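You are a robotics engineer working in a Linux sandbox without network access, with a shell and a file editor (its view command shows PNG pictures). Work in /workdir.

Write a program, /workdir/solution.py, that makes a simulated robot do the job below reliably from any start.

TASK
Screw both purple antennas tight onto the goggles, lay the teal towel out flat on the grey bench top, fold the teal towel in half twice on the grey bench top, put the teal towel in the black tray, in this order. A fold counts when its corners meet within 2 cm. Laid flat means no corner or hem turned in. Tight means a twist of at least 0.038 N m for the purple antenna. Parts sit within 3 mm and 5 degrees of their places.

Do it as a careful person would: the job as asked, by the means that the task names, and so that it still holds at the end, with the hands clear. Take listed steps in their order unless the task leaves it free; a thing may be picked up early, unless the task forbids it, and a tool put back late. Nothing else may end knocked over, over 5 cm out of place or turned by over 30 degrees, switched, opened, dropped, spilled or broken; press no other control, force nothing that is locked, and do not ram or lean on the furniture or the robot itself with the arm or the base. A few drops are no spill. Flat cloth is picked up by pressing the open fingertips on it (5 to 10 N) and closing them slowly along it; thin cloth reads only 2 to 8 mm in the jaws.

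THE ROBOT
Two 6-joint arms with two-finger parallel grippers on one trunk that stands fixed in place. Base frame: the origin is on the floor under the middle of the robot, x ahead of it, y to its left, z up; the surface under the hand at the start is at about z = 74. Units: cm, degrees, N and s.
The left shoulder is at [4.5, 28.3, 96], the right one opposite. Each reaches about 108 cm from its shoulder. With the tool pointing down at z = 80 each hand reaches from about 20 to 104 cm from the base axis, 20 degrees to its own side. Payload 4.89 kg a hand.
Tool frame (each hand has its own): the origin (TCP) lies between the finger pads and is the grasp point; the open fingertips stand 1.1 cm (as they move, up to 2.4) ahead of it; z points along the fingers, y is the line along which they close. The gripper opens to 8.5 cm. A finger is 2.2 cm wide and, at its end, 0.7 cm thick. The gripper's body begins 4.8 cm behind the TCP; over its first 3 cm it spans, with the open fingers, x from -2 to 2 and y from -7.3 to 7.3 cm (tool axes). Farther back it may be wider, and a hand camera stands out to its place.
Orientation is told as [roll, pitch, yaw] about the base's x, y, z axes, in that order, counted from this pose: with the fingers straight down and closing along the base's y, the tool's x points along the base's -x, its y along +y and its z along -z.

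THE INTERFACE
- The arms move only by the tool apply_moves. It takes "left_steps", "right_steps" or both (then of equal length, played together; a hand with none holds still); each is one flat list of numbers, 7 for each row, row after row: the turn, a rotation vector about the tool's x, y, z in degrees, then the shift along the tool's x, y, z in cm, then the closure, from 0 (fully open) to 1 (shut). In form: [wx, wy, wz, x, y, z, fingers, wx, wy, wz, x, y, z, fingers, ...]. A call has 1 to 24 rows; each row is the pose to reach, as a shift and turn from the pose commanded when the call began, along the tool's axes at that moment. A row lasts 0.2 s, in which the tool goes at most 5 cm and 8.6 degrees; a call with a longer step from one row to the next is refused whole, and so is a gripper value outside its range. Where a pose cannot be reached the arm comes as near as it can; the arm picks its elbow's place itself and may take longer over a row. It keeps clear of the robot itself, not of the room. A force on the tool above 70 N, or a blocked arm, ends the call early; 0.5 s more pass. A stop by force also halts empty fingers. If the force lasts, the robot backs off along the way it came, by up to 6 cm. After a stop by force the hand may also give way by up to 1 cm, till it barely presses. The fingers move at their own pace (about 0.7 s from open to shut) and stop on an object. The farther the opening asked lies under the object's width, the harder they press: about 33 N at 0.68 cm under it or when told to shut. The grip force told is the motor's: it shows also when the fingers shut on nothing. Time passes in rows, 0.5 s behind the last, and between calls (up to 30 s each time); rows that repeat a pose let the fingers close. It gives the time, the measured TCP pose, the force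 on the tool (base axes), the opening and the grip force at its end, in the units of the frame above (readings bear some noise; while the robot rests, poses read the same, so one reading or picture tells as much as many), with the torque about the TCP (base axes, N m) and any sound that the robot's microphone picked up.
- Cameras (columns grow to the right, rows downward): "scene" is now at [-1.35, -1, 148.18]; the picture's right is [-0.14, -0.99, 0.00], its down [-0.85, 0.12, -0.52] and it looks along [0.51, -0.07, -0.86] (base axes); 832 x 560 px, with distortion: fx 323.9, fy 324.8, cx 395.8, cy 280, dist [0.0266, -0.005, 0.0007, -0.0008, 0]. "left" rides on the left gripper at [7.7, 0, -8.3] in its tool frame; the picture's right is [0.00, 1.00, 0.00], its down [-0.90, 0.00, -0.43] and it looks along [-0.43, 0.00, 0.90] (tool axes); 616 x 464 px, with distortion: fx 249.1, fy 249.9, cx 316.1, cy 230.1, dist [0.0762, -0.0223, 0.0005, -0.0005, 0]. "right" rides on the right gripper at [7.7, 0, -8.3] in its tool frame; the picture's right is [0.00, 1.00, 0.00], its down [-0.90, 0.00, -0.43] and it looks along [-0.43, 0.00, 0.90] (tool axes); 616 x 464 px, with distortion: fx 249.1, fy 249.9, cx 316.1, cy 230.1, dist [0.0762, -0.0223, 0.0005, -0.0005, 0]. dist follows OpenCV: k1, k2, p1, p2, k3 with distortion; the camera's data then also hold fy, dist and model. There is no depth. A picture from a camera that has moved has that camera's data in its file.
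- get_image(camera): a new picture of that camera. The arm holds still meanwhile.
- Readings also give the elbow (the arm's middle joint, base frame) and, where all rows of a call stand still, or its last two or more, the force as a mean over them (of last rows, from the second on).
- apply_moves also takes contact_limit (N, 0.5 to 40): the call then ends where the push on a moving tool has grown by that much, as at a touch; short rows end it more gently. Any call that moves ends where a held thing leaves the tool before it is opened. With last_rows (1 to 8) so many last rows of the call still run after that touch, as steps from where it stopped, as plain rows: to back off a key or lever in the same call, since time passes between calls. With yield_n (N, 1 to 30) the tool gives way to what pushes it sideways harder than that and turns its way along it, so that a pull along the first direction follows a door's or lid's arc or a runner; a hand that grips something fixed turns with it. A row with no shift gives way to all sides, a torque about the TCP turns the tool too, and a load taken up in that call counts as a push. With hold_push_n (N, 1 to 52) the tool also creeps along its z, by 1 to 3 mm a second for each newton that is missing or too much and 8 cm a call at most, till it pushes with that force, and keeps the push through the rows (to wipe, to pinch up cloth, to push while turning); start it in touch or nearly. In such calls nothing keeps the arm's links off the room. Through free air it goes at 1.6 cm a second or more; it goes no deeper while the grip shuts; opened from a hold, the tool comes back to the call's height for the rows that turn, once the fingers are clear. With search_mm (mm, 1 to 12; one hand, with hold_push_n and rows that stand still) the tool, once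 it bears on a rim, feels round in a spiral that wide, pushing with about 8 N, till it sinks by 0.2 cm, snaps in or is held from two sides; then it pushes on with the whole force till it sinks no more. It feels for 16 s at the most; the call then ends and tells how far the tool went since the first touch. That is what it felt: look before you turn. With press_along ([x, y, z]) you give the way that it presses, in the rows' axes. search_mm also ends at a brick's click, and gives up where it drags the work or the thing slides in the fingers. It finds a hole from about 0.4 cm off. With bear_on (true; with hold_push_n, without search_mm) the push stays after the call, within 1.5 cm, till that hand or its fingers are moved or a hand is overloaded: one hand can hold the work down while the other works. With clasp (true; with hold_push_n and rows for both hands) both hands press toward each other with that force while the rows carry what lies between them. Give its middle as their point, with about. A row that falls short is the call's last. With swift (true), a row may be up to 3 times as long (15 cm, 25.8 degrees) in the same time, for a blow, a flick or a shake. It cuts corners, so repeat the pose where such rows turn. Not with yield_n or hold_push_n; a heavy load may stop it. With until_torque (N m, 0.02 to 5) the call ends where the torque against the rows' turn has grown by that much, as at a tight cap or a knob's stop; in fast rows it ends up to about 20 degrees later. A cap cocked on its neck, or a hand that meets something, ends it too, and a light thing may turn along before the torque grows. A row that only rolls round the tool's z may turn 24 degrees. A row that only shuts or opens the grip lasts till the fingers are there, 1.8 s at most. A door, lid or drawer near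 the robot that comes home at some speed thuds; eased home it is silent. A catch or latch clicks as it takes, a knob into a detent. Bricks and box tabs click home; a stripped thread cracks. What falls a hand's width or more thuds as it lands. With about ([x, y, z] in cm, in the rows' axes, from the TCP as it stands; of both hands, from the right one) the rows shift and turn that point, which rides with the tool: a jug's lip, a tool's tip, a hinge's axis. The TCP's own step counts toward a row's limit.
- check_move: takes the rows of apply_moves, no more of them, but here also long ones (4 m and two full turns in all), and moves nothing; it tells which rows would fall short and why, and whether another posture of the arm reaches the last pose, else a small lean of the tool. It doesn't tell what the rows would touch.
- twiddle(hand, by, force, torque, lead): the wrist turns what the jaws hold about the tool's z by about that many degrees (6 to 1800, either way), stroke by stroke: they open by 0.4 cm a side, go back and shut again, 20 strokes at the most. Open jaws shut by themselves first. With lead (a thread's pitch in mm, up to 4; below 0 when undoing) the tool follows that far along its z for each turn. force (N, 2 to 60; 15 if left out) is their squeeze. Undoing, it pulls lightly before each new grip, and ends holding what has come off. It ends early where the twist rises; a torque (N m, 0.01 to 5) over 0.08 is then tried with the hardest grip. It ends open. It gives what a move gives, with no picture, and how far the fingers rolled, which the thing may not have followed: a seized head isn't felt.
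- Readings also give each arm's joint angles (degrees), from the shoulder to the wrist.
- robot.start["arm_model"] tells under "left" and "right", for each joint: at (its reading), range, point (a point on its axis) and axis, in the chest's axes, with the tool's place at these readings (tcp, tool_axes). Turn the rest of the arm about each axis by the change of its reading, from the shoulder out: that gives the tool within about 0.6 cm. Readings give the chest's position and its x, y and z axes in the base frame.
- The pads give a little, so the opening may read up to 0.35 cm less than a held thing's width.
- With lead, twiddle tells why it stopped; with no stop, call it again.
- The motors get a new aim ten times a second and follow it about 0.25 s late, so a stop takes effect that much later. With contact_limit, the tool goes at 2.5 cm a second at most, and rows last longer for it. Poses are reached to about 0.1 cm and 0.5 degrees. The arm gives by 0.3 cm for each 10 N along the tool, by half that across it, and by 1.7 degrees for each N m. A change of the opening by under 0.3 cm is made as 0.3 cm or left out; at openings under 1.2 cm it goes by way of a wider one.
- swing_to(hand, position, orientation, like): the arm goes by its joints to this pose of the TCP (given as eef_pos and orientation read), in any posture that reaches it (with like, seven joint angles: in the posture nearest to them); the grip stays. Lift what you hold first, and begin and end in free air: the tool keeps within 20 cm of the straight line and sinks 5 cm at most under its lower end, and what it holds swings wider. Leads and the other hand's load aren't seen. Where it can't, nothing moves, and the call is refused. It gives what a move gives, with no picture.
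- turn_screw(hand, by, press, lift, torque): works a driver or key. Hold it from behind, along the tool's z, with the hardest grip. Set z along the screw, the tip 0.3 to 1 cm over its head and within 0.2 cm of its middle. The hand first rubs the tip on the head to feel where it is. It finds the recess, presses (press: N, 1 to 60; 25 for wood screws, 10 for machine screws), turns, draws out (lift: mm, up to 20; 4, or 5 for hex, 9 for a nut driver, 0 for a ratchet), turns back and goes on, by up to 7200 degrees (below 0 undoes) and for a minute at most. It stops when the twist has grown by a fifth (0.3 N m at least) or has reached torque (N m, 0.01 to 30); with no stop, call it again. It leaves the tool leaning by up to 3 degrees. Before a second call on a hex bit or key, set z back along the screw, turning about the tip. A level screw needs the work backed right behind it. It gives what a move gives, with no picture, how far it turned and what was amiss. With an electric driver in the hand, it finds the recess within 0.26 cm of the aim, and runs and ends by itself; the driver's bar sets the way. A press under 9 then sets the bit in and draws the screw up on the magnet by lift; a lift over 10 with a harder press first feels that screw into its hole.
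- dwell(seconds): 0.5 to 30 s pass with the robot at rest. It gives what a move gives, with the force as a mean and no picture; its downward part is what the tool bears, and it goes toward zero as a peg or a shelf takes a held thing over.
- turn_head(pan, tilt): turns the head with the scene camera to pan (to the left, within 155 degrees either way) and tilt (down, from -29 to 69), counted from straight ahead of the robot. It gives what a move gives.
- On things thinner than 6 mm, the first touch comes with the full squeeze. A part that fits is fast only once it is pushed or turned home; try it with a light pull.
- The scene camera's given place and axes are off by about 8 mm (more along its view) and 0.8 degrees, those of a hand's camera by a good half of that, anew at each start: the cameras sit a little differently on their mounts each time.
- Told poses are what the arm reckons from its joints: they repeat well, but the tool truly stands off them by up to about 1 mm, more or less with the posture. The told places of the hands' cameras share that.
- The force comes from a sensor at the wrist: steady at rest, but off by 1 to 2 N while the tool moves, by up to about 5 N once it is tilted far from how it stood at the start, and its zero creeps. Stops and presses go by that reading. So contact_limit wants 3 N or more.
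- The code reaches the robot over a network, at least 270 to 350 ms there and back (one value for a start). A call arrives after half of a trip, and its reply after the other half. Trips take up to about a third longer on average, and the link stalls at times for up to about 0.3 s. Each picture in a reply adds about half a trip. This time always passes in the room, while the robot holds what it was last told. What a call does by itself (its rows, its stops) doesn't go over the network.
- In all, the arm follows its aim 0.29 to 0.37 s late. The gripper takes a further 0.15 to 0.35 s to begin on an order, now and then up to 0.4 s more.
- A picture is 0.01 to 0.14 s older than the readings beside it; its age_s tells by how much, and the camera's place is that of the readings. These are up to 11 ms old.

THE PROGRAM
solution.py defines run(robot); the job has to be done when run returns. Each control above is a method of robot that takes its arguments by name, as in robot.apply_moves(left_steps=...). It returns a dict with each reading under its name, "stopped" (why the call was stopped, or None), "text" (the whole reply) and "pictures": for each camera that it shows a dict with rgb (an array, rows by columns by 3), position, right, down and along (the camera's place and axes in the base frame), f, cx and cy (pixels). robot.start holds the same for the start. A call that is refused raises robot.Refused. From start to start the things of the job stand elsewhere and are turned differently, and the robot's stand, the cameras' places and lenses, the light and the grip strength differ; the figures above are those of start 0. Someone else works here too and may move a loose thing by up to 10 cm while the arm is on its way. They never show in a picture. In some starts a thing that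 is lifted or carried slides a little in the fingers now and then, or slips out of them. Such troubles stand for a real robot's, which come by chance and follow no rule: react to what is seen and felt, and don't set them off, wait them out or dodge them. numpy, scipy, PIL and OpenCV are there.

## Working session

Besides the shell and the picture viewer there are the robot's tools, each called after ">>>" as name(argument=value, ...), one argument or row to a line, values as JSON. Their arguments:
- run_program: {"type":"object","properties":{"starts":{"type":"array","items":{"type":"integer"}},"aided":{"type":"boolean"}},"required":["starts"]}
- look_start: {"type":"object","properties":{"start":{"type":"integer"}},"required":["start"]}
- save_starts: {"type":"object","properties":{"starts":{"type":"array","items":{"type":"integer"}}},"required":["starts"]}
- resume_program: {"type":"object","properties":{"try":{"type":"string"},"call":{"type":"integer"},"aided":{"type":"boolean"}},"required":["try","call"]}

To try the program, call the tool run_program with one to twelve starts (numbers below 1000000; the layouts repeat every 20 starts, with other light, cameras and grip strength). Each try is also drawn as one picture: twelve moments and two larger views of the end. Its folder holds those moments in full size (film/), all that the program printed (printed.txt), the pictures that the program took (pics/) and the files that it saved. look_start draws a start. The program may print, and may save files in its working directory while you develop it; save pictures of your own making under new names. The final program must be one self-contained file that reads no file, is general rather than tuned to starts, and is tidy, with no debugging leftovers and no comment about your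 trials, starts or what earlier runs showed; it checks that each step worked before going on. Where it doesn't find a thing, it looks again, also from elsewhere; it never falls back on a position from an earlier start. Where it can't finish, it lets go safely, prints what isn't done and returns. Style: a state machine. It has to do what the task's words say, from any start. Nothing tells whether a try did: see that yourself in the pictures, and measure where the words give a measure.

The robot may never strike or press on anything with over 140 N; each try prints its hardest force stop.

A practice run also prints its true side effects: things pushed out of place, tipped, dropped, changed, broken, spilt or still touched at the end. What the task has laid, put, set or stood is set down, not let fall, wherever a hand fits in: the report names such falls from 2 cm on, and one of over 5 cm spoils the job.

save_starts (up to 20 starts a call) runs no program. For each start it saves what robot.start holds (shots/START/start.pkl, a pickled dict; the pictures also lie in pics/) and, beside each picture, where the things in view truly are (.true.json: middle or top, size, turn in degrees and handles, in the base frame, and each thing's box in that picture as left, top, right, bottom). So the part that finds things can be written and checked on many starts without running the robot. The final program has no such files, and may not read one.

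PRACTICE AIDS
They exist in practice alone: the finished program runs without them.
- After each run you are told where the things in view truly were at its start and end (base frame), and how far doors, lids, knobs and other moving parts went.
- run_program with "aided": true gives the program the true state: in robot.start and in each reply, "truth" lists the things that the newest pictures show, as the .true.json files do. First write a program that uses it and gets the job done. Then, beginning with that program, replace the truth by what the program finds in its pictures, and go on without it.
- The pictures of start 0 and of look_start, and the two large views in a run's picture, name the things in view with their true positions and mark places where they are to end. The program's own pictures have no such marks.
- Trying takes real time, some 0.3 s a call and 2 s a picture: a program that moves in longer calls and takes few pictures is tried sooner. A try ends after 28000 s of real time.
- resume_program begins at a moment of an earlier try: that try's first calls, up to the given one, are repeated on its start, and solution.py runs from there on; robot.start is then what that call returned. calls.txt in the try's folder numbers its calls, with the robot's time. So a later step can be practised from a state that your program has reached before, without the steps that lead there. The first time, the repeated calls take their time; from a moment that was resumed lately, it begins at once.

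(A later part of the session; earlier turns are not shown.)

```bash
cd /workdir; for s in 6 7 8 10; do echo "== $s"; head -1 runs/055_start$s/log.txt; grep -E "roll|rest|open " runs/055_start$s/log.txt | grep -v FETCH | cut -c1-150; done
```

```text
== 6
{'push': 0, 'first': True}
  roll 83.0 54.8 [-0.03, -0.14, 0.0] [-0.7  0.  -0.2] [108.0, -132.0, -1.0] 
  roll 83.0 46.8 [0.03, -0.08, 0.05] [-0.5 -0.2 -0.6] [100.0, -132.0, -1.0] 
  roll 83.0 39.0 [-0.06, -0.05, 0.04] [-0.3  0.4 -0.3] [92.0, -132.0, -1.0] 
  roll 83.0 31.0 [-0.1, -0.1, 0.07] [-0.8  1.1  0.4] [84.0, -132.0, -2.0] 
  roll 83.0 23.1 [-0.01, -0.09, 0.05] [-0.8 -0.2  0.1] [76.0, -132.0, -6.0] 
  roll 83.0 15.0 [0.02, -0.04, 0.06] [-0.3  0.3 -0.2] [68.0, -132.0, -11.0] 
  roll 83.0 7.0 [-0.05, -0.07, 0.05] [-0.2  0.8  0. ] [60.0, -132.0, -19.0] 
  roll 83.0 -0.9 [0.01, -0.02, 0.05] [-0.4  0.2  0.3] [52.0, -132.0, -27.0] 
   open [0.02, -0.04, 0.02] [([29.5, -16.4, 80.7], 52.0, 0), ([54.5, -13.9, 74.8], -132.0, 87), ([35.9, -16.0, 76.6], -27.0, 0)]
   open [0.03, -0.05, 0.03] [([29.5, -16.4, 80.7], 52.0, 0), ([54.5, -13.9, 74.8], -132.0, 87), ([35.9, -16.0, 76.6], -27.0, 0)]
  roll 83.0 42.1 [0.05, 0.05, 0.01] [ 0.3 -0.5  0. ] [52.0, 129.0, -27.0] 
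  roll 83.0 26.6 [0.08, -0.06, -0.03] [-0.6 -0.6 -0.1] [52.0, 113.0, -27.0] stopped in row 7 (right hand): the torque grew by the amount asked; the co
   rest [0.06, -0.03, -0.02] [52.0, 113.0, -27.0]
   rest [0.08, -0.08, -0.02] [52.0, 113.0, -27.0]
   open [0.09, -0.01, 0.02] [([29.5, -16.4, 80.7], 52.0, 0), ([39.3, -21.4, 80.7], 113.0, 0), ([35.9, -15.9, 76.6], -27.0, 0)]
   open [0.07, -0.04, 0.02] [([29.5, -16.4, 80.7], 52.0, 0), ([39.3, -21.4, 80.7], 113.0, 0), ([35.9, -15.9, 76.6], -27.0, 0)]
== 7
{'push': 3, 'first': True}
  roll 82.9 56.6 [0.0, 0.01, 0.02] [-1.   0.   2.7] [-148.0, 123.0, -66.0] 
  roll 82.9 48.5 [-0.04, 0.07, 0.02] [-0.6  0.2  3.5] [-148.0, 115.0, -66.0] 
  roll 82.9 40.7 [-0.1, -0.05, 0.05] [-1.5  0.7  3.4] [-148.0, 107.0, -66.0] 
  roll 82.9 32.7 [-0.12, 0.04, 0.07] [-0.6  0.6  2.9] [-148.0, 99.0, -66.0] 
  roll 82.9 24.6 [-0.05, -0.1, 0.11] [-0.4  0.2  3. ] [-148.0, 91.0, -69.0] 
  roll 82.9 16.7 [-0.16, 0.0, 0.1] [0.1 0.8 3.6] [-148.0, 84.0, -76.0] 
  roll 82.9 8.8 [-0.05, 0.0, 0.09] [-0.2  0.4  3.4] [-148.0, 76.0, -84.0] 
  roll 82.9 0.8 [-0.08, -0.02, 0.09] [-0.5  0.2  3.6] [-148.0, 69.0, -92.0] 
   open [-0.03, -0.05, 0.02] [([61.2, -15.4, 74.8], -148.0, 87), ([35.1, -12.7, 80.7], 69.0, 0), ([38.3, -18.3, 76.6], -92.0, 0)]
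   open [-0.02, -0.05, 0.01] [([61.2, -15.4, 74.8], -148.0, 87), ([35.1, -12.7, 80.7], 69.0, 0), ([38.3, -18.3, 76.6], -92.0, 0)]
  roll 83.0 38.8 [0.0, -0.13, 0.0] [ 1.5 -0.6  2.3] [104.0, 67.0, -94.0] 
  roll 83.0 24.6 [0.01, -0.1, -0.04] [0.1 0.  0.1] [90.0, 67.0, -94.0] stopped in row 7 (right hand): the torque grew by the amount asked; the command
   rest [0.03, -0.09, -0.04] [90.0, 67.0, -94.0]
   rest [0.0, -0.06, -0.03] [90.0, 67.0, -94.0]
   open [0.04, -0.07, 0.01] [([34.7, -24.0, 80.7], 90.0, 0), ([35.5, -13.1, 80.7], 67.0, 0), ([38.5, -18.8, 76.6], -94.0, 0)]
   open [-0.01, -0.07, 0.01] [([34.7, -24.0, 80.7], 90.0, 0), ([35.5, -13.1, 80.7], 67.0, 0), ([38.5, -18.8, 76.6], -94.0, 0)]
== 8
{'push': 6, 'first': True}
  roll 83.2 41.8 [-0.01, 0.04, 0.03] [ 2.  -0.7  5.1] [31.0, 4.0, 92.0] 
  roll 83.2 33.6 [0.04, 0.13, 0.05] [-0.1 -0.7  5.8] [23.0, 4.0, 92.0] 
  roll 83.2 25.7 [-0.01, 0.01, 0.08] [-0.7 -0.5  5.5] [15.0, 4.0, 92.0] 
  roll 83.2 17.7 [-0.07, -0.02, 0.09] [-1.1 -0.1  6.2] [7.0, 4.0, 92.0] 
  roll 83.2 10.0 [0.08, 0.03, 0.13] [-0.9 -1.   5.7] [1.0, 4.0, 91.0] 
  roll 83.1 1.8 [-0.07, 0.02, 0.14] [-0.4  0.1  6. ] [-1.0, 4.0, 89.0] 
  roll 83.1 -6.3 [-0.05, 0.03, 0.13] [-1.2  0.1  5.8] [-6.0, 4.0, 84.0] 
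  roll 83.1 -14.1 [0.03, 0.02, 0.17] [-0.2 -0.6  6. ] [-14.0, 4.0, 77.0] 
   open [0.06, -0.01, 0.03] [([47.5, -19.8, 80.7], -14.0, 0), ([59.5, -23.6, 75.4], 4.0, 106), ([45.5, -13.7, 76.6], 76.0, 0)]
   open [0.08, 0.02, 0.04] [([47.5, -19.8, 80.7], -14.0, 0), ([59.5, -23.6, 75.4], 4.0, 106), ([45.5, -13.7, 76.6], 76.0, 0)]
  roll 83.2 52.6 [0.0, 0.17, 0.03] [-0.8 -1.1  5.6] [-14.0, 67.0, 76.0] 
  roll 83.2 34.1 [0.0, 0.13, -0.03] [0.5 0.1 1.6] [-14.0, 49.0, 76.0] stopped in row 8 (right hand): the torque grew by the amount asked; the commande
   rest [0.01, 0.12, -0.03] [-14.0, 49.0, 76.0]
   rest [0.0, 0.13, -0.01] [-14.0, 49.0, 76.0]
   open [0.0, 0.14, 0.03] [([47.5, -19.8, 80.7], -14.0, 0), ([50.1, -9.2, 80.7], 49.0, 0), ([45.5, -13.7, 76.6], 76.0, 0)]
   open [0.0, 0.09, 0.03] [([47.5, -19.8, 80.7], -14.0, 0), ([50.1, -9.2, 80.7], 49.0, 0), ([45.5, -13.7, 76.6], 76.0, 0)]
== 10
{'push': 0, 'first': True}
  roll 83.1 50.8 [0.0, 0.02, 0.0] [-0.1  0.4 -0.1] [62.0, -2.0, -74.0] 
  roll 83.1 42.8 [0.01, -0.05, 0.02] [-0.6  0.1  0.3] [54.0, -2.0, -74.0] 
  roll 83.1 34.8 [-0.01, -0.01, 0.03] [-0.1  0.3  0. ] [46.0, -2.0, -74.0] 
  roll 83.1 26.9 [-0.01, -0.06, 0.05] [0.  0.5 0.1] [38.0, -2.0, -74.0] 
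  roll 83.1 18.6 [0.03, -0.02, 0.04] [0.1 0.  0. ] [30.0, -2.0, -79.0] 
  roll 83.1 10.9 [0.01, 0.01, 0.05] [ 0.4  0.  -0.1] [22.0, -2.0, -83.0] 
  roll 83.1 2.8 [-0.02, -0.07, 0.05] [-0.2  0.2 -0.5] [14.0, -2.0, -91.0] 
  roll 83.1 -5.2 [0.05, -0.1, 0.04] [-0.3 -0.2 -0.3] [6.0, -2.0, -99.0] 
   open [0.03, -0.08, 0.01] [([42.9, -14.0, 80.7], 6.0, 0), ([62.9, -32.0, 74.8], -2.0, 87), ([45.4, -20.0, 76.6], -99.0, 0)]
   open [0.02, -0.11, 0.0] [([42.9, -14.0, 80.7], 6.0, 0), ([62.9, -32.0, 74.8], -2.0, 87), ([45.4, -20.0, 76.6], -99.0, 0)]
  roll 83.0 35.9 [0.07, 0.12, 0.0] [ 0.7 -0.5 -0.2] [6.0, -13.0, -99.0] 
  roll 83.0 18.7 [0.03, -0.1, -0.05] [ 0.5 -0.3 -0.1] [6.0, -30.0, -99.0] stopped in row 8 (right hand): the torque grew by the amount asked; the comm
   rest [-0.05, -0.08, -0.03] [6.0, -30.0, -99.0]
   rest [0.05, -0.1, -0.03] [6.0, -30.0, -99.0]
   open [0.04, -0.04, 0.0] [([43.1, -14.0, 80.7], 6.0, 0), ([41.3, -24.8, 80.7], -30.0, 0), ([45.5, -20.0, 76.6], -99.0, 0)]
   open [0.09, -0.01, 0.01] [([43.1, -14.0, 80.7], 6.0, 0), ([41.3, -24.8, 80.7], -30.0, 0), ([45.5, -20.0, 76.6], -99.0, 0)]
```

```bash
cd /workdir; grep -n -E "SEAT|STUD|nut pixel|closed|SETBACK|STOP|EXAM stands" runs/055_start2/log.txt | cut -c1-330 | tail -22; grep -h SEAT runs/055_start*/log.txt | cut -c1-110
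```

```text
17:  closed t 104.7 [74.79, -13.06, 78.98] [-0.2, 0.0, -77.4] F [-0.2, -0.2, 0.2] w 1.64 gf 16.6 
18:  nut pixel [316. 258.] [array([315.4, 257.1]), array([315.7, 258.2])]
19:STUD [array([55.04, -6.17, 78.71])] [array([44.13, -6.49]), array([55.03, -6.11])]
20:STOP stopped in row 8 (right hand): the force on the tool changed by as much as was asked; the commanded pose now lies on the row's line, as far  t: 118.2 | left_eef_pos: [42.0, 49.98, 104.01] | left_orientation: [0.0, 0.0, 0.0] | left_ft_force: [0.5, 0.0, 0.2] | left_torque: [-0.01, 0.11, 0.01] | left_gripper_width: 8.53 | l
21:SEAT sunk 0.57 t 118.2 [55.05, -6.17, 83.61] [0.1, 0.1, -171.7] F [0.6, -0.7, 0.8] w 1.64 gf 17.2 stopped in row 8 (right hand): the force on the tool changed by as much as was asked; the commanded pose now lies on the row's line, as far along as t [([55.0, -6.2, 81.0], 86.0, 0), ([64.9, -11.2, 75.5], -130.0, 67), ([49.6, -9.
23:  closed t 132.3 [55.07, -6.18, 83.39] [-0.3, -0.3, -171.4] F [0.2, 0.0, 0.0] w 1.64 gf 18.4 
25:  closed t 148.7 [55.08, -6.18, 83.18] [0.0, 0.0, -171.7] F [0.5, 0.0, 0.4] w 1.64 gf 17.8 
27:  closed t 162.0 [55.08, -6.17, 82.99] [0.3, -0.2, 113.6] F [0.5, -0.5, 0.1] w 1.64 gf 17.5 
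42:STOP stopped in row 12 (right hand): the force on the tool changed by as much as was asked; the commanded pose now lies on the row's line, as far t: 213.9 | left_eef_pos: [42.0, 49.99, 104.01] | left_orientation: [0.0, 0.0, 0.0] | left_ft_force: [0.6, -0.2, 0.0] | left_torque: [0.02, 0.1, 0.01] | left_gripper_width: 8.53 | le
43:  closed t 219.7 [63.92, -10.46, 77.45] [-0.1, -0.2, -39.8] F [0.5, 0.5, 0.0] w 1.68 gf 15.7 
44:STOP stopped in row 7 (right hand): the force on the tool changed by as much as was asked; the commanded pose now lies on the row's line, as far  t: 226.7 | left_eef_pos: [42.0, 49.99, 104.01] | left_orientation: [0.0, 0.0, 0.0] | left_ft_force: [0.3, -0.3, 0.2] | left_torque: [0.03, 0.06, 0.02] | left_gripper_width: 8.53 | l
47:  closed t 246.9 [74.56, -12.26, 76.68] [0.0, 44.9, 89.0] F [0.2, -0.1, 0.0] w 1.68 gf 17.3 
48:STOP stopped in row 7 (right hand): the force on the tool changed by as much as was asked; the commanded pose now lies on the row's line, as far  t: 254.3 | left_eef_pos: [42.0, 49.99, 104.01] | left_orientation: [0.0, 0.0, 0.0] | left_ft_force: [0.3, 0.4, 0.2] | left_torque: [-0.06, 0.06, 0.02] | left_gripper_width: 8.53 | l
50:EXAM stands [ 74.81 -12.9   77.99] [([55.1, -6.2, 80.7], 78.0, 0), ([74.9, -12.9, 76.3], 151.0, 0), ([49.3, -8.9, 76.6], 174.0, 0)]
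51:  closed t 278.7 [74.85, -12.85, 78.98] [0.0, -0.1, -77.8] F [-0.3, -0.6, -0.4] w 1.64 gf 16.9 
52:  nut pixel [315.4 258.3] [array([314.9, 257.5]), array([315.1, 257.2])]
53:STUD [array([44.18, -4.97, 78.67])] [array([44.24, -4.95]), array([55.08, -6.09])]
54:STOP stopped in row 6 (right hand): the force on the tool changed by as much as was asked; the commanded pose now lies on the row's line, as far  t: 293.3 | left_eef_pos: [42.0, 49.99, 104.0] | left_orientation: [0.0, 0.0, 0.0] | left_ft_force: [0.4, 0.3, -0.1] | left_torque: [-0.05, 0.08, 0.02] | left_gripper_width: 8.53 | l
55:SEAT sunk 0.21 t 293.3 [44.17, -4.96, 83.97] [0.2, 0.0, -166.1] F [0.7, 0.3, 0.9] w 1.64 gf 17.0 stopped in row 6 (right hand): the force on the tool changed by as much as was asked; the commanded pose now lies on the row's line, as far along as t [([55.1, -6.2, 80.7], 78.0, 0), ([44.1, -5.0, 80.9], 65.0, 0), ([49.2, -8.9, 76
56:SEAT sunk 0.26 t 311.0 [44.42, -4.97, 83.92] [0.2, 0.0, -166.8] F [-0.7, 0.1, 4.4] w 1.64 gf 17.2  [([55.3, -6.5, 80.7], 76.0, 0), ([44.4, -5.0, 80.9], 64.0, 0), ([49.3, -9.1, 76.6], 172.0, 0)]
57:SETBACK the nut did not go over the stud t 311.0 [44.42, -4.97, 83.92] [0.2, 0.0, -166.8] F [-0.7, 0.1, 4.4] w 1.64 gf 17.2  [([55.3, -6.5, 80.7], 76.0, 0), ([44.4, -5.0, 80.9], 64.0, 0), ([49.3, -9.1, 76.6], 172.0, 0)]
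58:STOP the arm fell short t: 325.7 | left_eef_pos: [42.0, 49.99, 104.01] | left_orientation: [0.0, 0.0, 0.0] | left_ft_force: [-0.2, 0.1, 0.2] | left_torque: [-0.04, -0.01, 0.0] | left_gripper_width: 8.53 | left_grasp_force: 0.0 | left_joint angles: [-33.8, -19.3, 0.0, 120.9, 101.6, 90.0, -33.8] | left_elbow: [-5.31, 33.59, 136
SEAT sunk 0.21 t 114.6 [37.33, -13.04, 83.97] [-0.1, 0.1, -170.8] F [-0.4, 0.0, 0.2] w 1.63 gf 31.3 stopped in
SEAT sunk 0.56 t 132.6 [37.67, -13.04, 83.62] [-0.2, 0.2, -171.6] F [-0.1, 3.1, 5.4] w 1.63 gf 31.1  [([37.7, 
SEAT sunk 0.57 t 291.1 [36.37, -2.14, 83.63] [0.0, 0.1, -158.2] F [-0.5, 0.4, 1.0] w 1.63 gf 27.7 stopped in r
SEAT sunk 0.15 t 116.7 [44.9, -40.86, 83.99] [0.0, 0.0, 146.2] F [0.3, 0.6, -0.4] w 1.63 gf 17.1 stopped in ro
SEAT sunk 0.58 t 134.7 [45.2, -40.77, 83.56] [0.2, 0.0, 146.0] F [-1.7, 1.7, 5.6] w 1.63 gf 17.4  [([45.3, -40
SEAT sunk 0.10 t 297.8 [49.78, -30.96, 83.99] [0.1, 0.0, 161.9] F [0.2, 0.6, 0.6] w 1.63 gf 14.1 stopped in ro
SEAT sunk 0.57 t 315.5 [49.99, -30.76, 83.52] [0.2, -0.1, 160.5] F [-1.7, 2.7, 6.2] w 1.63 gf 13.5  [([45.0, -
SEAT sunk 0.57 t 162.3 [42.92, -14.06, 83.65] [0.0, 0.1, -175.2] F [-0.1, 0.2, 0.3] w 1.64 gf 40.3 stopped in 
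SEAT sunk 0.57 t 421.5 [41.37, -24.93, 83.64] [-0.1, 0.0, 171.2] F [0.3, -0.2, -0.3] w 1.69 gf 39.5 stopped in
SEAT sunk 0.51 t 116.7 [40.07, -27.5, 83.68] [-0.2, -0.1, 166.4] F [-0.2, 0.4, 0.5] w 1.68 gf 35.8 stopped in 
SEAT sunk 0.51 t 284.1 [44.7, -37.45, 83.7] [0.1, -0.3, 151.3] F [-0.4, 0.0, 0.5] w 1.68 gf 36.4 stopped in ro
SEAT sunk 0.57 t 156.4 [55.71, -28.82, 83.58] [-0.1, 0.2, 164.8] F [0.3, 1.1, 1.1] w 1.69 gf 35.7 stopped in r
SEAT sunk 0.56 t 336.4 [53.19, -18.07, 83.58] [-0.3, 0.0, 176.5] F [-0.2, 1.0, 1.3] w 1.69 gf 36.7 stopped in 
SEAT sunk 0.07 t 159.7 [31.96, -20.56, 84.14] [-0.3, 0.1, -178.5] F [-0.4, 0.7, 0.2] w 1.64 gf 14.4 stopped in
SEAT sunk 0.62 t 177.2 [32.08, -20.79, 83.59] [-0.2, 0.4, -179.5] F [1.2, 2.9, 6.9] w 1.64 gf 14.4  [([63.4, -
SEAT sunk 0.17 t 341.1 [41.08, -14.54, 84.03] [0.0, -0.1, -174.4] F [-0.7, 0.2, -0.1] w 1.64 gf 23.5 stopped i
SEAT sunk 0.62 t 358.7 [40.89, -14.33, 83.58] [0.2, 0.0, -175.4] F [0.5, -1.3, 2.8] w 1.64 gf 22.7  [([41.0, -
SEAT sunk 0.08 t 167.2 [40.97, -28.88, 84.11] [0.0, -0.1, 164.8] F [0.3, -0.1, 0.3] w 1.68 gf 19.5 stopped in 
SEAT sunk 0.62 t 184.8 [41.08, -28.63, 83.57] [0.2, -0.7, 165.1] F [-3.4, -0.5, 7.7] w 1.65 gf 19.1  [([46.6, 
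SEAT sunk 0.28 t 350.0 [31.47, -23.29, 83.88] [0.0, -0.4, 176.4] F [0.4, 0.3, -0.8] w 1.65 gf 29.5 stopped in 
SEAT sunk 0.53 t 367.9 [31.58, -23.54, 83.63] [-0.4, -0.1, 175.5] F [1.0, 2.0, 6.7] w 1.65 gf 29.5  [([31.5, -
SEAT sunk 0.10 t 174.7 [50.61, -8.05, 84.14] [0.1, -0.1, -171.7] F [-0.5, 0.4, 1.2] w 1.68 gf 29.4 stopped in 
SEAT sunk 0.59 t 192.4 [50.3, -8.21, 83.65] [0.2, 0.2, -171.5] F [2.3, -1.9, 6.8] w 1.65 gf 29.4  [([50.3, -8.
SEAT sunk 0.19 t 370.0 [60.82, -11.2, 84.06] [0.1, 0.0, -178.3] F [-1.0, 0.5, 0.9] w 1.65 gf 29.3 stopped in r
SEAT sunk 0.65 t 387.6 [60.6, -11.43, 83.6] [-0.2, 0.0, -179.4] F [2.0, -1.6, 5.7] w 1.65 gf 29.7  [([50.3, -8
SEAT sunk 0.57 t 118.2 [55.05, -6.17, 83.61] [0.1, 0.1, -171.7] F [0.6, -0.7, 0.8] w 1.64 gf 17.2 stopped in r
SEAT sunk 0.21 t 293.3 [44.17, -4.96, 83.97] [0.2, 0.0, -166.1] F [0.7, 0.3, 0.9] w 1.64 gf 17.0 stopped in ro
SEAT sunk 0.26 t 311.0 [44.42, -4.97, 83.92] [0.2, 0.0, -166.8] F [-0.7, 0.1, 4.4] w 1.64 gf 17.2  [([55.3, -6
SEAT sunk 0.61 t 108.4 [29.47, -16.42, 83.59] [0.0, -0.2, -170.3] F [-0.5, 0.0, 0.4] w 1.68 gf 22.6 stopped in
SEAT sunk 0.59 t 262.2 [39.26, -21.39, 83.58] [0.0, 0.0, 176.4] F [-1.0, -0.9, 0.0] w 1.65 gf 18.8 stopped in 
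SEAT sunk 0.56 t 120.0 [35.01, -12.74, 83.62] [-0.2, 0.4, -168.9] F [0.9, 0.2, 0.3] w 1.65 gf 14.9 stopped in 
SEAT sunk 0.18 t 278.8 [34.77, -23.73, 84.06] [0.0, -0.1, 174.2] F [0.0, -0.5, -0.9] w 1.65 gf 15.7 stopped in
SEAT sunk 0.67 t 296.9 [34.83, -24.02, 83.57] [-0.2, -0.2, 174.3] F [1.7, 1.4, 3.3] w 1.65 gf 15.3  [([34.7, -
SEAT sunk 0.58 t 164.0 [47.52, -19.87, 83.68] [0.0, 0.1, 176.5] F [-0.6, 0.1, 1.2] w 1.65 gf 24.8 stopped in r
SEAT sunk 0.56 t 339.6 [50.08, -9.18, 83.64] [-0.1, -0.1, -172.4] F [0.7, 0.4, 1.3] w 1.65 gf 18.6 stopped in 
```

```bash
cd /workdir; for f in runs/055_start*/log.txt; do echo $f; grep -E "^SEAT|^STUD" $f | sed -e 's/stopped in row.*as far along as t//' -e 's/array//g' | cut -c1-260; done | head -70
```

```text
runs/055_start0/log.txt
STUD [([ 37.32, -13.1 ,  78.73])] [([31.38, -3.88]), ([ 37.32, -13.02])]
SEAT sunk 0.21 t 114.6 [37.33, -13.04, 83.97] [-0.1, 0.1, -170.8] F [-0.4, 0.0, 0.2] w 1.63 gf 31.3  [([37.3, -13.0, 81.3], 89.0, 0), ([51.7, -28.4, 74.8], 152.0, 87), ([31.5, -10.3, 76.6], 123.0, 0)]
SEAT sunk 0.56 t 132.6 [37.67, -13.04, 83.62] [-0.2, 0.2, -171.6] F [-0.1, 3.1, 5.4] w 1.63 gf 31.1  [([37.7, -13.0, 80.9], 88.0, 0), ([51.7, -28.4, 74.8], 152.0, 87), ([31.3, -12.1, 76.6], 140.0, 0)]
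STUD [([36.39, -2.21, 78.67])] [([36.31, -2.18]), ([ 37.64, -13.  ])]
SEAT sunk 0.57 t 291.1 [36.37, -2.14, 83.63] [0.0, 0.1, -158.2] F [-0.5, 0.4, 1.0] w 1.63 gf 27.7  [([37.6, -13.1, 80.7], 63.0, 0), ([36.4, -2.1, 80.9], 102.0, 0), ([33.7, -8.0, 76.6], 96.0, 0)]
runs/055_start1/log.txt
STUD [([ 44.85, -40.84,  78.71])] [([ 45.29, -29.87]), ([ 44.91, -40.77])]
SEAT sunk 0.15 t 116.7 [44.9, -40.86, 83.99] [0.0, 0.0, 146.2] F [0.3, 0.6, -0.4] w 1.63 gf 17.1  [([45.0, -40.9, 81.3], 43.0, 0), ([33.3, -27.5, 74.8], -95.0, 87), ([41.7, -35.3, 76.6], 89.0, 0)]
SEAT sunk 0.58 t 134.7 [45.2, -40.77, 83.56] [0.2, 0.0, 146.0] F [-1.7, 1.7, 5.6] w 1.63 gf 17.4  [([45.3, -40.8, 80.9], 43.0, 0), ([33.3, -27.5, 74.8], -95.0, 87), ([41.0, -36.0, 76.6], 100.0, 0)]
STUD [([ 49.79, -30.98,  78.63])] [([ 49.82, -31.  ]), ([ 45.39, -40.96])]
SEAT sunk 0.10 t 297.8 [49.78, -30.96, 83.99] [0.1, 0.0, 161.9] F [0.2, 0.6, 0.6] w 1.63 gf 14.1  [([45.3, -40.9, 80.7], 20.0, 0), ([49.9, -31.0, 81.4], 78.0, 0), ([44.5, -34.6, 76.6], 66.0, 0)]
SEAT sunk 0.57 t 315.5 [49.99, -30.76, 83.52] [0.2, -0.1, 160.5] F [-1.7, 2.7, 6.2] w 1.63 gf 13.5  [([45.0, -40.5, 80.7], 16.0, 0), ([50.1, -30.8, 81.0], 78.0, 0), ([44.6, -34.1, 76.6], 63.0, 0)]
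runs/055_start10/log.txt
STUD [([ 42.97, -14.04,  78.73])] [([ 45.94, -24.51]), ([ 42.76, -14.08])]
SEAT sunk 0.57 t 162.3 [42.92, -14.06, 83.65] [0.0, 0.1, -175.2] F [-0.1, 0.2, 0.3] w 1.64 gf 40.3  [([42.9, -14.0, 81.0], 32.0, 0), ([62.9, -32.0, 74.8], -2.0, 87), ([47.7, -18.3, 76.6], -74.0, 0)]
STUD [([ 41.32, -24.92,  78.74])] [([ 41.19, -24.85]), ([ 42.89, -14.09])]
SEAT sunk 0.57 t 421.5 [41.37, -24.93, 83.64] [-0.1, 0.0, 171.2] F [0.3, -0.2, -0.3] w 1.69 gf 39.5  [([43.0, -14.0, 80.7], 6.0, 0), ([41.2, -24.9, 81.0], -42.0, 0), ([45.4, -20.0, 76.6], -99.0, 0)]
runs/055_start11/log.txt
STUD [([ 40.08, -27.52,  78.83])] [([ 48.5 , -34.57]), ([ 40.02, -27.71])]
SEAT sunk 0.51 t 116.7 [40.07, -27.5, 83.68] [-0.2, -0.1, 166.4] F [-0.2, 0.4, 0.5] w 1.68 gf 35.8  [([39.9, -27.6, 80.9], 79.0, 0), ([60.3, -33.3, 74.8], 178.0, 87), ([46.3, -28.5, 76.6], -39.0, 0)]
STUD [([ 44.69, -37.45,  78.86])] [([ 44.52, -37.48]), ([ 39.92, -27.6 ])]
SEAT sunk 0.51 t 284.1 [44.7, -37.45, 83.7] [0.1, -0.3, 151.3] F [-0.4, 0.0, 0.5] w 1.68 gf 36.4  [([39.9, -27.5, 80.7], 53.0, 0), ([44.5, -37.4, 80.9], 65.0, 0), ([45.3, -31.0, 76.6], -65.0, 0)]
runs/055_start14/log.txt
STUD [([ 55.65, -28.87,  79.2 ])] [([ 48.7 , -20.34]), ([ 55.71, -28.69])]
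SEAT sunk 0.57 t 156.4 [55.71, -28.82, 83.58] [-0.1, 0.2, 164.8] F [0.3, 1.1, 1.1] w 1.69 gf 35.7  [([55.6, -28.8, 80.9], 18.0, 0), ([61.1, -37.1, 74.8], 40.0, 87), ([49.6, -26.7, 76.6], 129.0, 0)]
STUD [([ 53.13, -18.11,  79.27])] [([ 53.29, -18.12]), ([ 55.74, -28.75])]
SEAT sunk 0.56 t 336.4 [53.19, -18.07, 83.58] [-0.3, 0.0, 176.5] F [-0.2, 1.0, 1.3] w 1.69 gf 36.7  [([55.7, -28.8, 80.7], -8.0, 0), ([53.1, -18.1, 80.9], 36.0, 0), ([51.2, -24.2, 76.6], 104.0, 0)]
runs/055_start15/log.txt
STUD [([ 31.98, -20.5 ,  78.22])] [([ 37.62, -11.18]), ([ 32.01, -20.52])]
SEAT sunk 0.07 t 159.7 [31.96, -20.56, 84.14] [-0.3, 0.1, -178.5] F [-0.4, 0.7, 0.2] w 1.64 gf 14.4  [([63.4, -27.0, 74.8], 175.0, 87), ([32.1, -20.5, 81.4], -3.0, 0), ([31.9, -14.1, 76.6], 59.0, 0)]
SEAT sunk 0.62 t 177.2 [32.08, -20.79, 83.59] [-0.2, 0.4, -179.5] F [1.2, 2.9, 6.9] w 1.64 gf 14.4  [([63.4, -27.0, 74.8], 175.0, 87), ([32.2, -20.8, 80.9], -3.0, 0), ([31.4, -14.4, 76.6], 66.0, 0)]
STUD [([ 41.13, -14.57,  78.19])] [([ 41.01, -14.56]), ([ 32.09, -20.81])]
SEAT sunk 0.17 t 341.1 [41.08, -14.54, 84.03] [0.0, -0.1, -174.4] F [-0.7, 0.2, -0.1] w 1.64 gf 23.5  [([41.2, -14.5, 81.4], -97.0, 0), ([32.0, -20.8, 80.7], -28.0, 0), ([34.6, -14.9, 76.6], 35.0, 0)]
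SEAT sunk 0.62 t 358.7 [40.89, -14.33, 83.58] [0.2, 0.0, -175.4] F [0.5, -1.3, 2.8] w 1.64 gf 22.7  [([41.0, -14.3, 80.9], -99.0, 0), ([31.9, -20.5, 80.7], -28.0, 0), ([34.6, -14.6, 76.6], 34.0, 0)]
runs/055_start17/log.txt
STUD [([ 40.94, -28.85,  78.94])] [([ 40.91, -28.9 ]), ([ 30.01, -29.09])]
SEAT sunk 0.08 t 167.2 [40.97, -28.88, 84.11] [0.0, -0.1, 164.8] F [0.3, -0.1, 0.3] w 1.68 gf 19.5  [([46.6, -14.6, 74.8], 60.0, 87), ([40.8, -28.8, 81.4], -8.0, 0), ([35.4, -25.6, 76.6], 1.0, 0)]
SEAT sunk 0.62 t 184.8 [41.08, -28.63, 83.57] [0.2, -0.7, 165.1] F [-3.4, -0.5, 7.7] w 1.65 gf 19.1  [([46.6, -14.6, 74.8], 60.0, 87), ([40.9, -28.6, 80.9], -10.0, 0), ([35.5, -25.1, 76.6], -1.0, 0)]
STUD [([ 31.4 , -23.28,  78.98])] [([ 41.02, -28.62]), ([ 31.48, -23.33])]
SEAT sunk 0.28 t 350.0 [31.47, -23.29, 83.88] [0.0, -0.4, 176.4] F [0.4, 0.3, -0.8] w 1.65 gf 29.5  [([31.4, -23.3, 81.2], 25.0, 1), ([41.0, -28.6, 80.7], -38.0, 0), ([37.8, -23.0, 76.6], -29.0, 0)]
SEAT sunk 0.53 t 367.9 [31.58, -23.54, 83.63] [-0.4, -0.1, 175.5] F [1.0, 2.0, 6.7] w 1.65 gf 29.5  [([31.5, -23.5, 81.0], 24.0, 0), ([41.1, -28.9, 80.7], -38.0, 0), ([38.0, -23.2, 76.6], -29.0, 0)]
runs/055_start19/log.txt
STUD [([50.56, -8.13, 78.44])] [([61.28, -6.91]), ([50.44, -8.05])]
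SEAT sunk 0.10 t 174.7 [50.61, -8.05, 84.14] [0.1, -0.1, -171.7] F [-0.5, 0.4, 1.2] w 1.68 gf 29.4  [([50.6, -8.1, 81.4], 155.0, 0), ([76.9, -23.5, 74.8], -114.0, 87), ([55.5, -4.1, 76.6], 6.0, 0)]
SEAT sunk 0.59 t 192.4 [50.3, -8.21, 83.65] [0.2, 0.2, -171.5] F [2.3, -1.9, 6.8] w 1.65 gf 29.4  [([50.3, -8.2, 80.9], 157.0, 0), ([76.9, -23.5, 74.8], -114.0, 87), ([55.0, -3.7, 76.6], 13.0, 0)]
STUD [([ 60.86, -11.27,  78.4 ])] [([ 60.7 , -11.27]), ([50.22, -8.27])]
SEAT sunk 0.19 t 370.0 [60.82, -11.2, 84.06] [0.1, 0.0, -178.3] F [-1.0, 0.5, 0.9] w 1.65 gf 29.3  [([50.2, -8.2, 80.7], 133.0, 0), ([60.9, -11.2, 81.4], 2.0, 0), ([56.4, -6.5, 76.6], -16.0, 0)]
SEAT sunk 0.65 t 387.6 [60.6, -11.43, 83.6] [-0.2, 0.0, -179.4] F [2.0, -1.6, 5.7] w 1.65 gf 29.7  [([50.3, -8.0, 80.7], 130.0, 0), ([60.7, -11.5, 80.9], 1.0, 0), ([56.6, -6.5, 76.6], -18.0, 0)]
runs/055_start2/log.txt
STUD [([55.04, -6.17, 78.71])] [([44.13, -6.49]), ([55.03, -6.11])]
SEAT sunk 0.57 t 118.2 [55.05, -6.17, 83.61] [0.1, 0.1, -171.7] F [0.6, -0.7, 0.8] w 1.64 gf 17.2  [([55.0, -6.2, 81.0], 86.0, 0), ([64.9, -11.2, 75.5], -130.0, 67), ([49.6, -9.7, 76.6], -178.0, 0)]
STUD [([44.18, -4.97, 78.67])] [([44.24, -4.95]), ([55.08, -6.09])]
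SEAT sunk 0.21 t 293.3 [44.17, -4.96, 83.97] [0.2, 0.0, -166.1] F [0.7, 0.3, 0.9] w 1.64 gf 17.0  [([55.1, -6.2, 80.7], 78.0, 0), ([44.1, -5.0, 80.9], 65.0, 0), ([49.2, -8.9, 76.6], 174.0, 0)]
SEAT sunk 0.26 t 311.0 [44.42, -4.97, 83.92] [0.2, 0.0, -166.8] F [-0.7, 0.1, 4.4] w 1.64 gf 17.2  [([55.3, -6.5, 80.7], 76.0, 0), ([44.4, -5.0, 80.9], 64.0, 0), ([49.3, -9.1, 76.6], 172.0, 0)]
runs/055_start6/log.txt
STUD [([ 29.53, -16.42,  78.7 ])] [([ 40.49, -16.69]), ([ 29.59, -16.5 ])]
SEAT sunk 0.61 t 108.4 [29.47, -16.42, 83.59] [0.0, -0.2, -170.3] F [-0.5, 0.0, 0.4] w 1.68 gf 22.6  [([29.5, -16.4, 80.9], 79.0, 0), ([54.5, -13.9, 74.8], -132.0, 87), ([35.1, -13.2, 76.6], -1.0, 0)]
STUD [([ 39.25, -21.43,  78.69])] [([ 39.21, -21.5 ]), ([ 29.5 , -16.56])]
SEAT sunk 0.59 t 262.2 [39.26, -21.39, 83.58] [0.0, 0.0, 176.4] F [-1.0, -0.9, 0.0] w 1.65 gf 18.8  [([29.5, -16.4, 80.7], 52.0, 0), ([39.3, -21.4, 80.9], 99.0, 0), ([35.9, -15.9, 76.6], -27.0, 0)]
runs/055_start7/log.txt
STUD [([ 34.98, -12.77,  78.97])] [([ 39.41, -22.76]), ([ 34.98, -12.8 ])]
SEAT sunk 0.56 t 120.0 [35.01, -12.74, 83.62] [-0.2, 0.4, -168.9] F [0.9, 0.2, 0.3] w 1.65 gf 14.9  [([61.2, -15.4, 74.8], -148.0, 87), ([35.0, -12.7, 80.9], 95.0, 0), ([40.3, -16.4, 76.6], -66.0, 0)]
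STUD [([ 34.79, -23.69,  79.01])] [([ 34.71, -23.63]), ([ 35.09, -12.73])]
SEAT sunk 0.18 t 278.8 [34.77, -23.73, 84.06] [0.0, -0.1, 174.2] F [0.0, -0.5, -0.9] w 1.65 gf 15.7  [([34.7, -23.7, 81.4], 77.0, 0), ([35.1, -12.7, 80.7], 68.0, 0), ([38.2, -18.3, 76.6], -92.0, 0)]
SEAT sunk 0.67 t 296.9 [34.83, -24.02, 83.57] [-0.2, -0.2, 174.3] F [1.7, 1.4, 3.3] w 1.65 gf 15.3  [([34.7, -24.0, 80.9], 76.0, 0), ([35.6, -13.0, 80.7], 66.0, 0), ([38.5, -18.8, 76.6], -95.0, 0)]
runs/055_start8/log.txt
STUD [([ 47.41, -19.88,  78.65])] [([47.2 , -8.89]), ([ 47.39, -19.79])]
SEAT sunk 0.58 t 164.0 [47.52, -19.87, 83.68] [0.0, 0.1, 176.5] F [-0.6, 0.1, 1.2] w 1.65 gf 24.8  [([47.5, -19.9, 81.0], 1.0, 0), ([59.5, -23.6, 75.4], 4.0, 106), ([44.0, -14.5, 76.6], 92.0, 0)]
STUD [([50.09, -9.19, 78.57])] [([50.12, -9.23]), ([ 47.48, -19.81])]
```

```bash
cd /workdir; for s in 0 1 2 6 7 8 10 11 14 15 17 19; do echo -n "$s: "; grep "closed" runs/055_start$s/log.txt | sed -e 's/.* w //' | awk '{printf "%s/%s ", $1, $3}'; echo; done; for s in 1 15 19; do echo "== $s"; head -1 runs/055_start$s/log.txt; grep -E "roll|stroke" runs/055_start$s/log.txt | sed -e 's/stroke.*gf//' | cut -c1-110; done
```

```text
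0: 1.68/29.7 1.68/25.7 1.63/30.9 1.63/32.6 1.68/28.6 1.68/33.0 1.68/27.7 1.68/26.1 1.63/28.0 1.63/33.1 1.68/28.9 1.68/26.0 
1: 1.67/18.1 1.67/14.8 1.67/17.6 1.63/21.0 1.63/14.0 1.63/17.5 1.67/18.0 1.67/20.5 1.63/14.1 1.63/19.4 1.63/20.6 1.63/20.9 
2: 4.60/24.4 1.68/21.0 1.64/16.6 1.64/18.4 1.64/17.8 1.64/17.5 1.68/15.7 1.68/17.3 1.64/16.9 
6: 4.56/22.9 1.68/18.0 1.68/22.3 1.65/21.1 1.65/18.1 1.65/21.2 1.65/17.9 1.68/22.8 1.68/18.9 1.65/17.8 1.65/17.9 1.65/18.0 
7: 1.68/18.6 1.68/19.4 1.65/15.0 1.68/15.8 1.68/19.8 1.65/19.4 1.68/18.7 1.68/24.3 1.65/16.1 1.65/24.0 1.68/20.7 1.68/15.5 
8: 0.00/19.4 1.68/19.7 1.68/24.4 1.65/24.2 1.68/22.2 1.68/19.5 1.68/22.6 1.68/20.4 1.68/19.4 1.65/18.9 1.68/20.2 1.68/20.0 1.68/22.2 
10: 0.00/31.0 1.69/23.8 1.69/27.2 1.64/39.8 1.64/39.4 1.64/26.8 1.69/24.6 1.69/39.9 1.69/39.4 1.69/30.5 1.69/39.4 1.64/23.8 1.64/24.2 1.64/39.8 
11: 1.68/36.4 1.68/35.6 1.68/35.4 1.64/35.6 1.64/21.4 1.60/35.4 4.56/35.4 1.68/35.9 1.68/36.5 1.64/35.9 1.64/35.3 1.64/35.7 
14: 0.00/35.8 1.69/44.7 1.69/36.6 1.69/36.2 1.69/45.1 1.69/44.9 1.64/44.6 1.69/44.8 1.69/34.8 1.69/36.4 1.64/44.8 1.64/44.5 1.64/34.9 
15: 1.68/19.3 1.68/20.4 1.68/14.4 1.64/15.2 1.64/16.3 1.64/18.3 1.64/22.7 1.64/19.8 1.68/17.6 1.64/23.5 1.64/23.0 1.64/22.8 1.64/18.4 
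17: 0.00/23.1 1.68/17.7 1.68/18.6 1.68/19.3 1.65/18.1 1.68/17.9 1.65/29.9 1.68/17.7 1.68/18.5 1.65/30.1 1.65/19.6 1.68/18.4 1.68/20.2 
19: 1.68/19.5 1.68/30.0 1.68/30.1 1.68/29.7 1.65/29.8 1.65/17.6 1.65/18.6 1.68/29.6 1.68/29.8 1.68/29.7 1.65/17.6 1.65/18.3 1.65/18.2 
== 1
{'push': 3, 'first': True}
   17.2  [-0.09, 0.03, -0.01] [([45.3, -40.9, 80.9], 74.0, 0), ([33.3, -27.5, 74.8], -95.0, 87), ([41.0, -36.1
   20.7  [-0.11, 0.07, -0.01] [([45.3, -40.9, 80.8], 104.0, 0), ([33.3, -27.5, 74.8], -95.0, 87), ([41.0, -36.
   13.7  [-0.03, 0.0, -0.01] [([45.3, -40.9, 80.7], 133.0, 0), ([33.3, -27.5, 74.8], -95.0, 87), ([41.0, -36.1
  roll 83.0 11.5 [-0.07, 0.06, 0.03] [-0.5  0.9  3.4] [72.0, -95.0, 100.0] 
  roll 83.0 3.7 [-0.09, 0.09, 0.04] [-0.2  0.7  2.4] [65.0, -95.0, 100.0] 
  roll 83.0 -4.3 [-0.01, 0.12, 0.06] [-0.8  0.3  5. ] [57.0, -95.0, 100.0] 
  roll 82.9 -12.2 [0.0, 0.06, 0.08] [ 0.2 -0.2  3. ] [49.0, -95.0, 96.0] 
  roll 82.9 -20.3 [-0.06, 0.06, 0.08] [0.1 0.3 2.9] [41.0, -95.0, 88.0] 
  roll 82.9 -28.1 [0.08, 0.0, 0.08] [-0.3 -0.7  3. ] [34.0, -95.0, 80.0] 
  roll 82.9 -36.2 [-0.03, 0.03, 0.08] [-0.1  0.3  3.2] [27.0, -95.0, 73.0] 
  roll 82.9 -44.1 [-0.03, 0.05, 0.08] [ 0.1 -0.3  2.7] [20.0, -95.0, 66.0] 
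   13.4  [0.05, 0.04, 0.0] [([45.0, -40.5, 80.7], 16.0, 0), ([50.1, -30.8, 80.9], 111.0, 0), ([44.6, -34.1, 76
   19.2  [-0.01, 0.07, 0.01] [([44.9, -40.5, 80.7], 16.0, 0), ([50.1, -30.8, 80.8], 141.0, 0), ([44.5, -34.1, 
   20.7  [-0.02, 0.05, 0.0] [([44.9, -40.5, 80.7], 16.0, 0), ([50.1, -30.8, 80.7], 170.0, 0), ([44.5, -34.1, 7
  roll 82.9 27.1 [-0.02, 0.08, 0.0] [ 0.3 -0.2  3.1] [16.0, 109.0, 62.0] 
  roll 82.9 5.4 [-0.04, 0.0, -0.06] [0.2 0.2 0.5] [16.0, 88.0, 62.0] stopped in row 10 (right hand): the torqu
== 15
{'push': 0, 'first': True}
   14.2  [-0.11, -0.06, 0.02] [([63.4, -27.0, 74.8], 175.0, 87), ([32.1, -20.8, 80.9], 29.0, 0), ([31.4, -14.4
   15.7  [-0.15, 0.05, 0.02] [([63.4, -27.0, 74.8], 175.0, 87), ([32.0, -20.8, 80.8], 59.0, 0), ([31.4, -14.4,
   18.6  [-0.11, 0.01, 0.01] [([63.4, -27.0, 74.8], 175.0, 87), ([32.0, -20.8, 80.7], 88.0, 0), ([31.4, -14.4,
  roll 83.0 46.0 [-0.11, 0.02, 0.0] [ 0.   0.6 -0.8] [175.0, 28.0, 64.0] 
  roll 83.0 38.3 [-0.15, 0.02, 0.04] [-0.1  0.8 -0.4] [175.0, 20.0, 64.0] 
  roll 83.0 30.1 [-0.05, 0.03, 0.06] [ 0.2  0.2 -0.6] [175.0, 12.0, 64.0] 
  roll 83.0 22.0 [-0.12, 0.07, 0.08] [ 0.   1.  -0.8] [175.0, 4.0, 62.0] 
  roll 83.0 14.2 [-0.07, 0.05, 0.06] [-0.2  0.7 -0.7] [175.0, -4.0, 58.0] 
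  roll 83.0 6.2 [-0.08, 0.02, 0.05] [-0.6  0.4 -0.3] [175.0, -12.0, 51.0] 
  roll 83.0 -2.0 [-0.08, 0.01, 0.06] [-0.3  0.6 -0.5] [175.0, -20.0, 43.0] 
  roll 83.0 -10.0 [-0.09, -0.05, 0.05] [-0.2  0.4 -0.4] [175.0, -28.0, 35.0] 
   22.6  [-0.05, 0.03, 0.02] [([40.9, -14.2, 80.9], -66.0, 0), ([31.8, -20.3, 80.7], -29.0, 0), ([34.5, -14.5,
   22.4  [-0.17, 0.09, 0.02] [([40.9, -14.3, 80.8], -37.0, 0), ([31.7, -20.3, 80.7], -29.0, 0), ([34.5, -14.5,
   22.6  [-0.04, 0.02, 0.01] [([40.9, -14.3, 80.7], -7.0, 0), ([31.7, -20.3, 80.7], -29.0, 0), ([34.5, -14.5, 
  roll 83.0 51.3 [-0.09, 0.07, 0.03] [ 0.2  0.7 -0.6] [-67.0, -29.0, 33.0] 
  roll 83.0 19.0 [-0.03, -0.05, -0.06] [-0.4  0.2 -0.2] [-99.0, -31.0, 32.0] stopped in row 15 (right hand): t
== 19
{'push': 6, 'first': True}
   29.5  [-0.05, 0.0, 0.03] [([50.2, -8.2, 80.9], -173.0, 0), ([76.9, -23.5, 74.8], -114.0, 87), ([55.0, -3.9,
   29.8  [0.03, -0.01, 0.02] [([50.2, -8.2, 80.8], -143.0, 0), ([76.9, -23.5, 74.8], -114.0, 87), ([55.0, -3.9
   18.1  [-0.12, -0.02, 0.04] [([50.2, -8.2, 80.7], -113.0, 0), ([76.9, -23.5, 74.8], -114.0, 87), ([55.0, -3.
  roll 83.0 53.4 [-0.05, 0.07, 0.02] [-0.6 -0.6  5.2] [-174.0, -114.0, 11.0] 
  roll 83.0 45.7 [0.04, -0.02, 0.05] [-1.3 -1.   5.5] [179.0, -114.0, 11.0] 
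  roll 83.0 37.6 [-0.03, 0.0, 0.06] [-1.1 -0.6  5.6] [171.0, -114.0, 11.0] 
  roll 83.0 29.7 [-0.07, -0.04, 0.08] [-1.4 -0.3  5.5] [163.0, -114.0, 11.0] 
  roll 83.0 21.9 [0.0, -0.01, 0.13] [-1.  -0.7  5.1] [155.0, -114.0, 6.0] 
  roll 83.0 13.8 [-0.05, -0.02, 0.13] [-1.8 -0.8  8. ] [148.0, -114.0, -1.0] 
  roll 83.0 5.7 [-0.06, -0.01, 0.1] [-1.7 -0.7  8.2] [140.0, -114.0, -9.0] 
  roll 83.0 -2.2 [-0.08, -0.01, 0.13] [-1.2 -0.1  5.8] [133.0, -114.0, -16.0] 
   30.3  [-0.08, -0.05, 0.03] [([50.2, -7.6, 80.7], 129.0, 0), ([60.6, -11.3, 80.9], 33.0, 0), ([56.6, -6.3, 7
   29.7  [-0.03, -0.01, 0.01] [([50.3, -7.5, 80.7], 128.0, 0), ([60.6, -11.4, 80.8], 62.0, 0), ([56.7, -6.3, 7
   18.0  [-0.03, -0.19, 0.03] [([50.4, -7.4, 80.7], 128.0, 0), ([60.6, -11.4, 80.7], 91.0, 0), ([56.7, -6.3, 7
  roll 83.0 46.7 [-0.06, -0.13, 0.03] [-2.4 -0.9  6.9] [127.0, 31.0, -21.0] 
  roll 83.0 25.6 [0.0, -0.07, -0.02] [-0.5 -0.1  0.7] [127.0, 10.0, -21.0] stopped in row 10 (right hand): the
```

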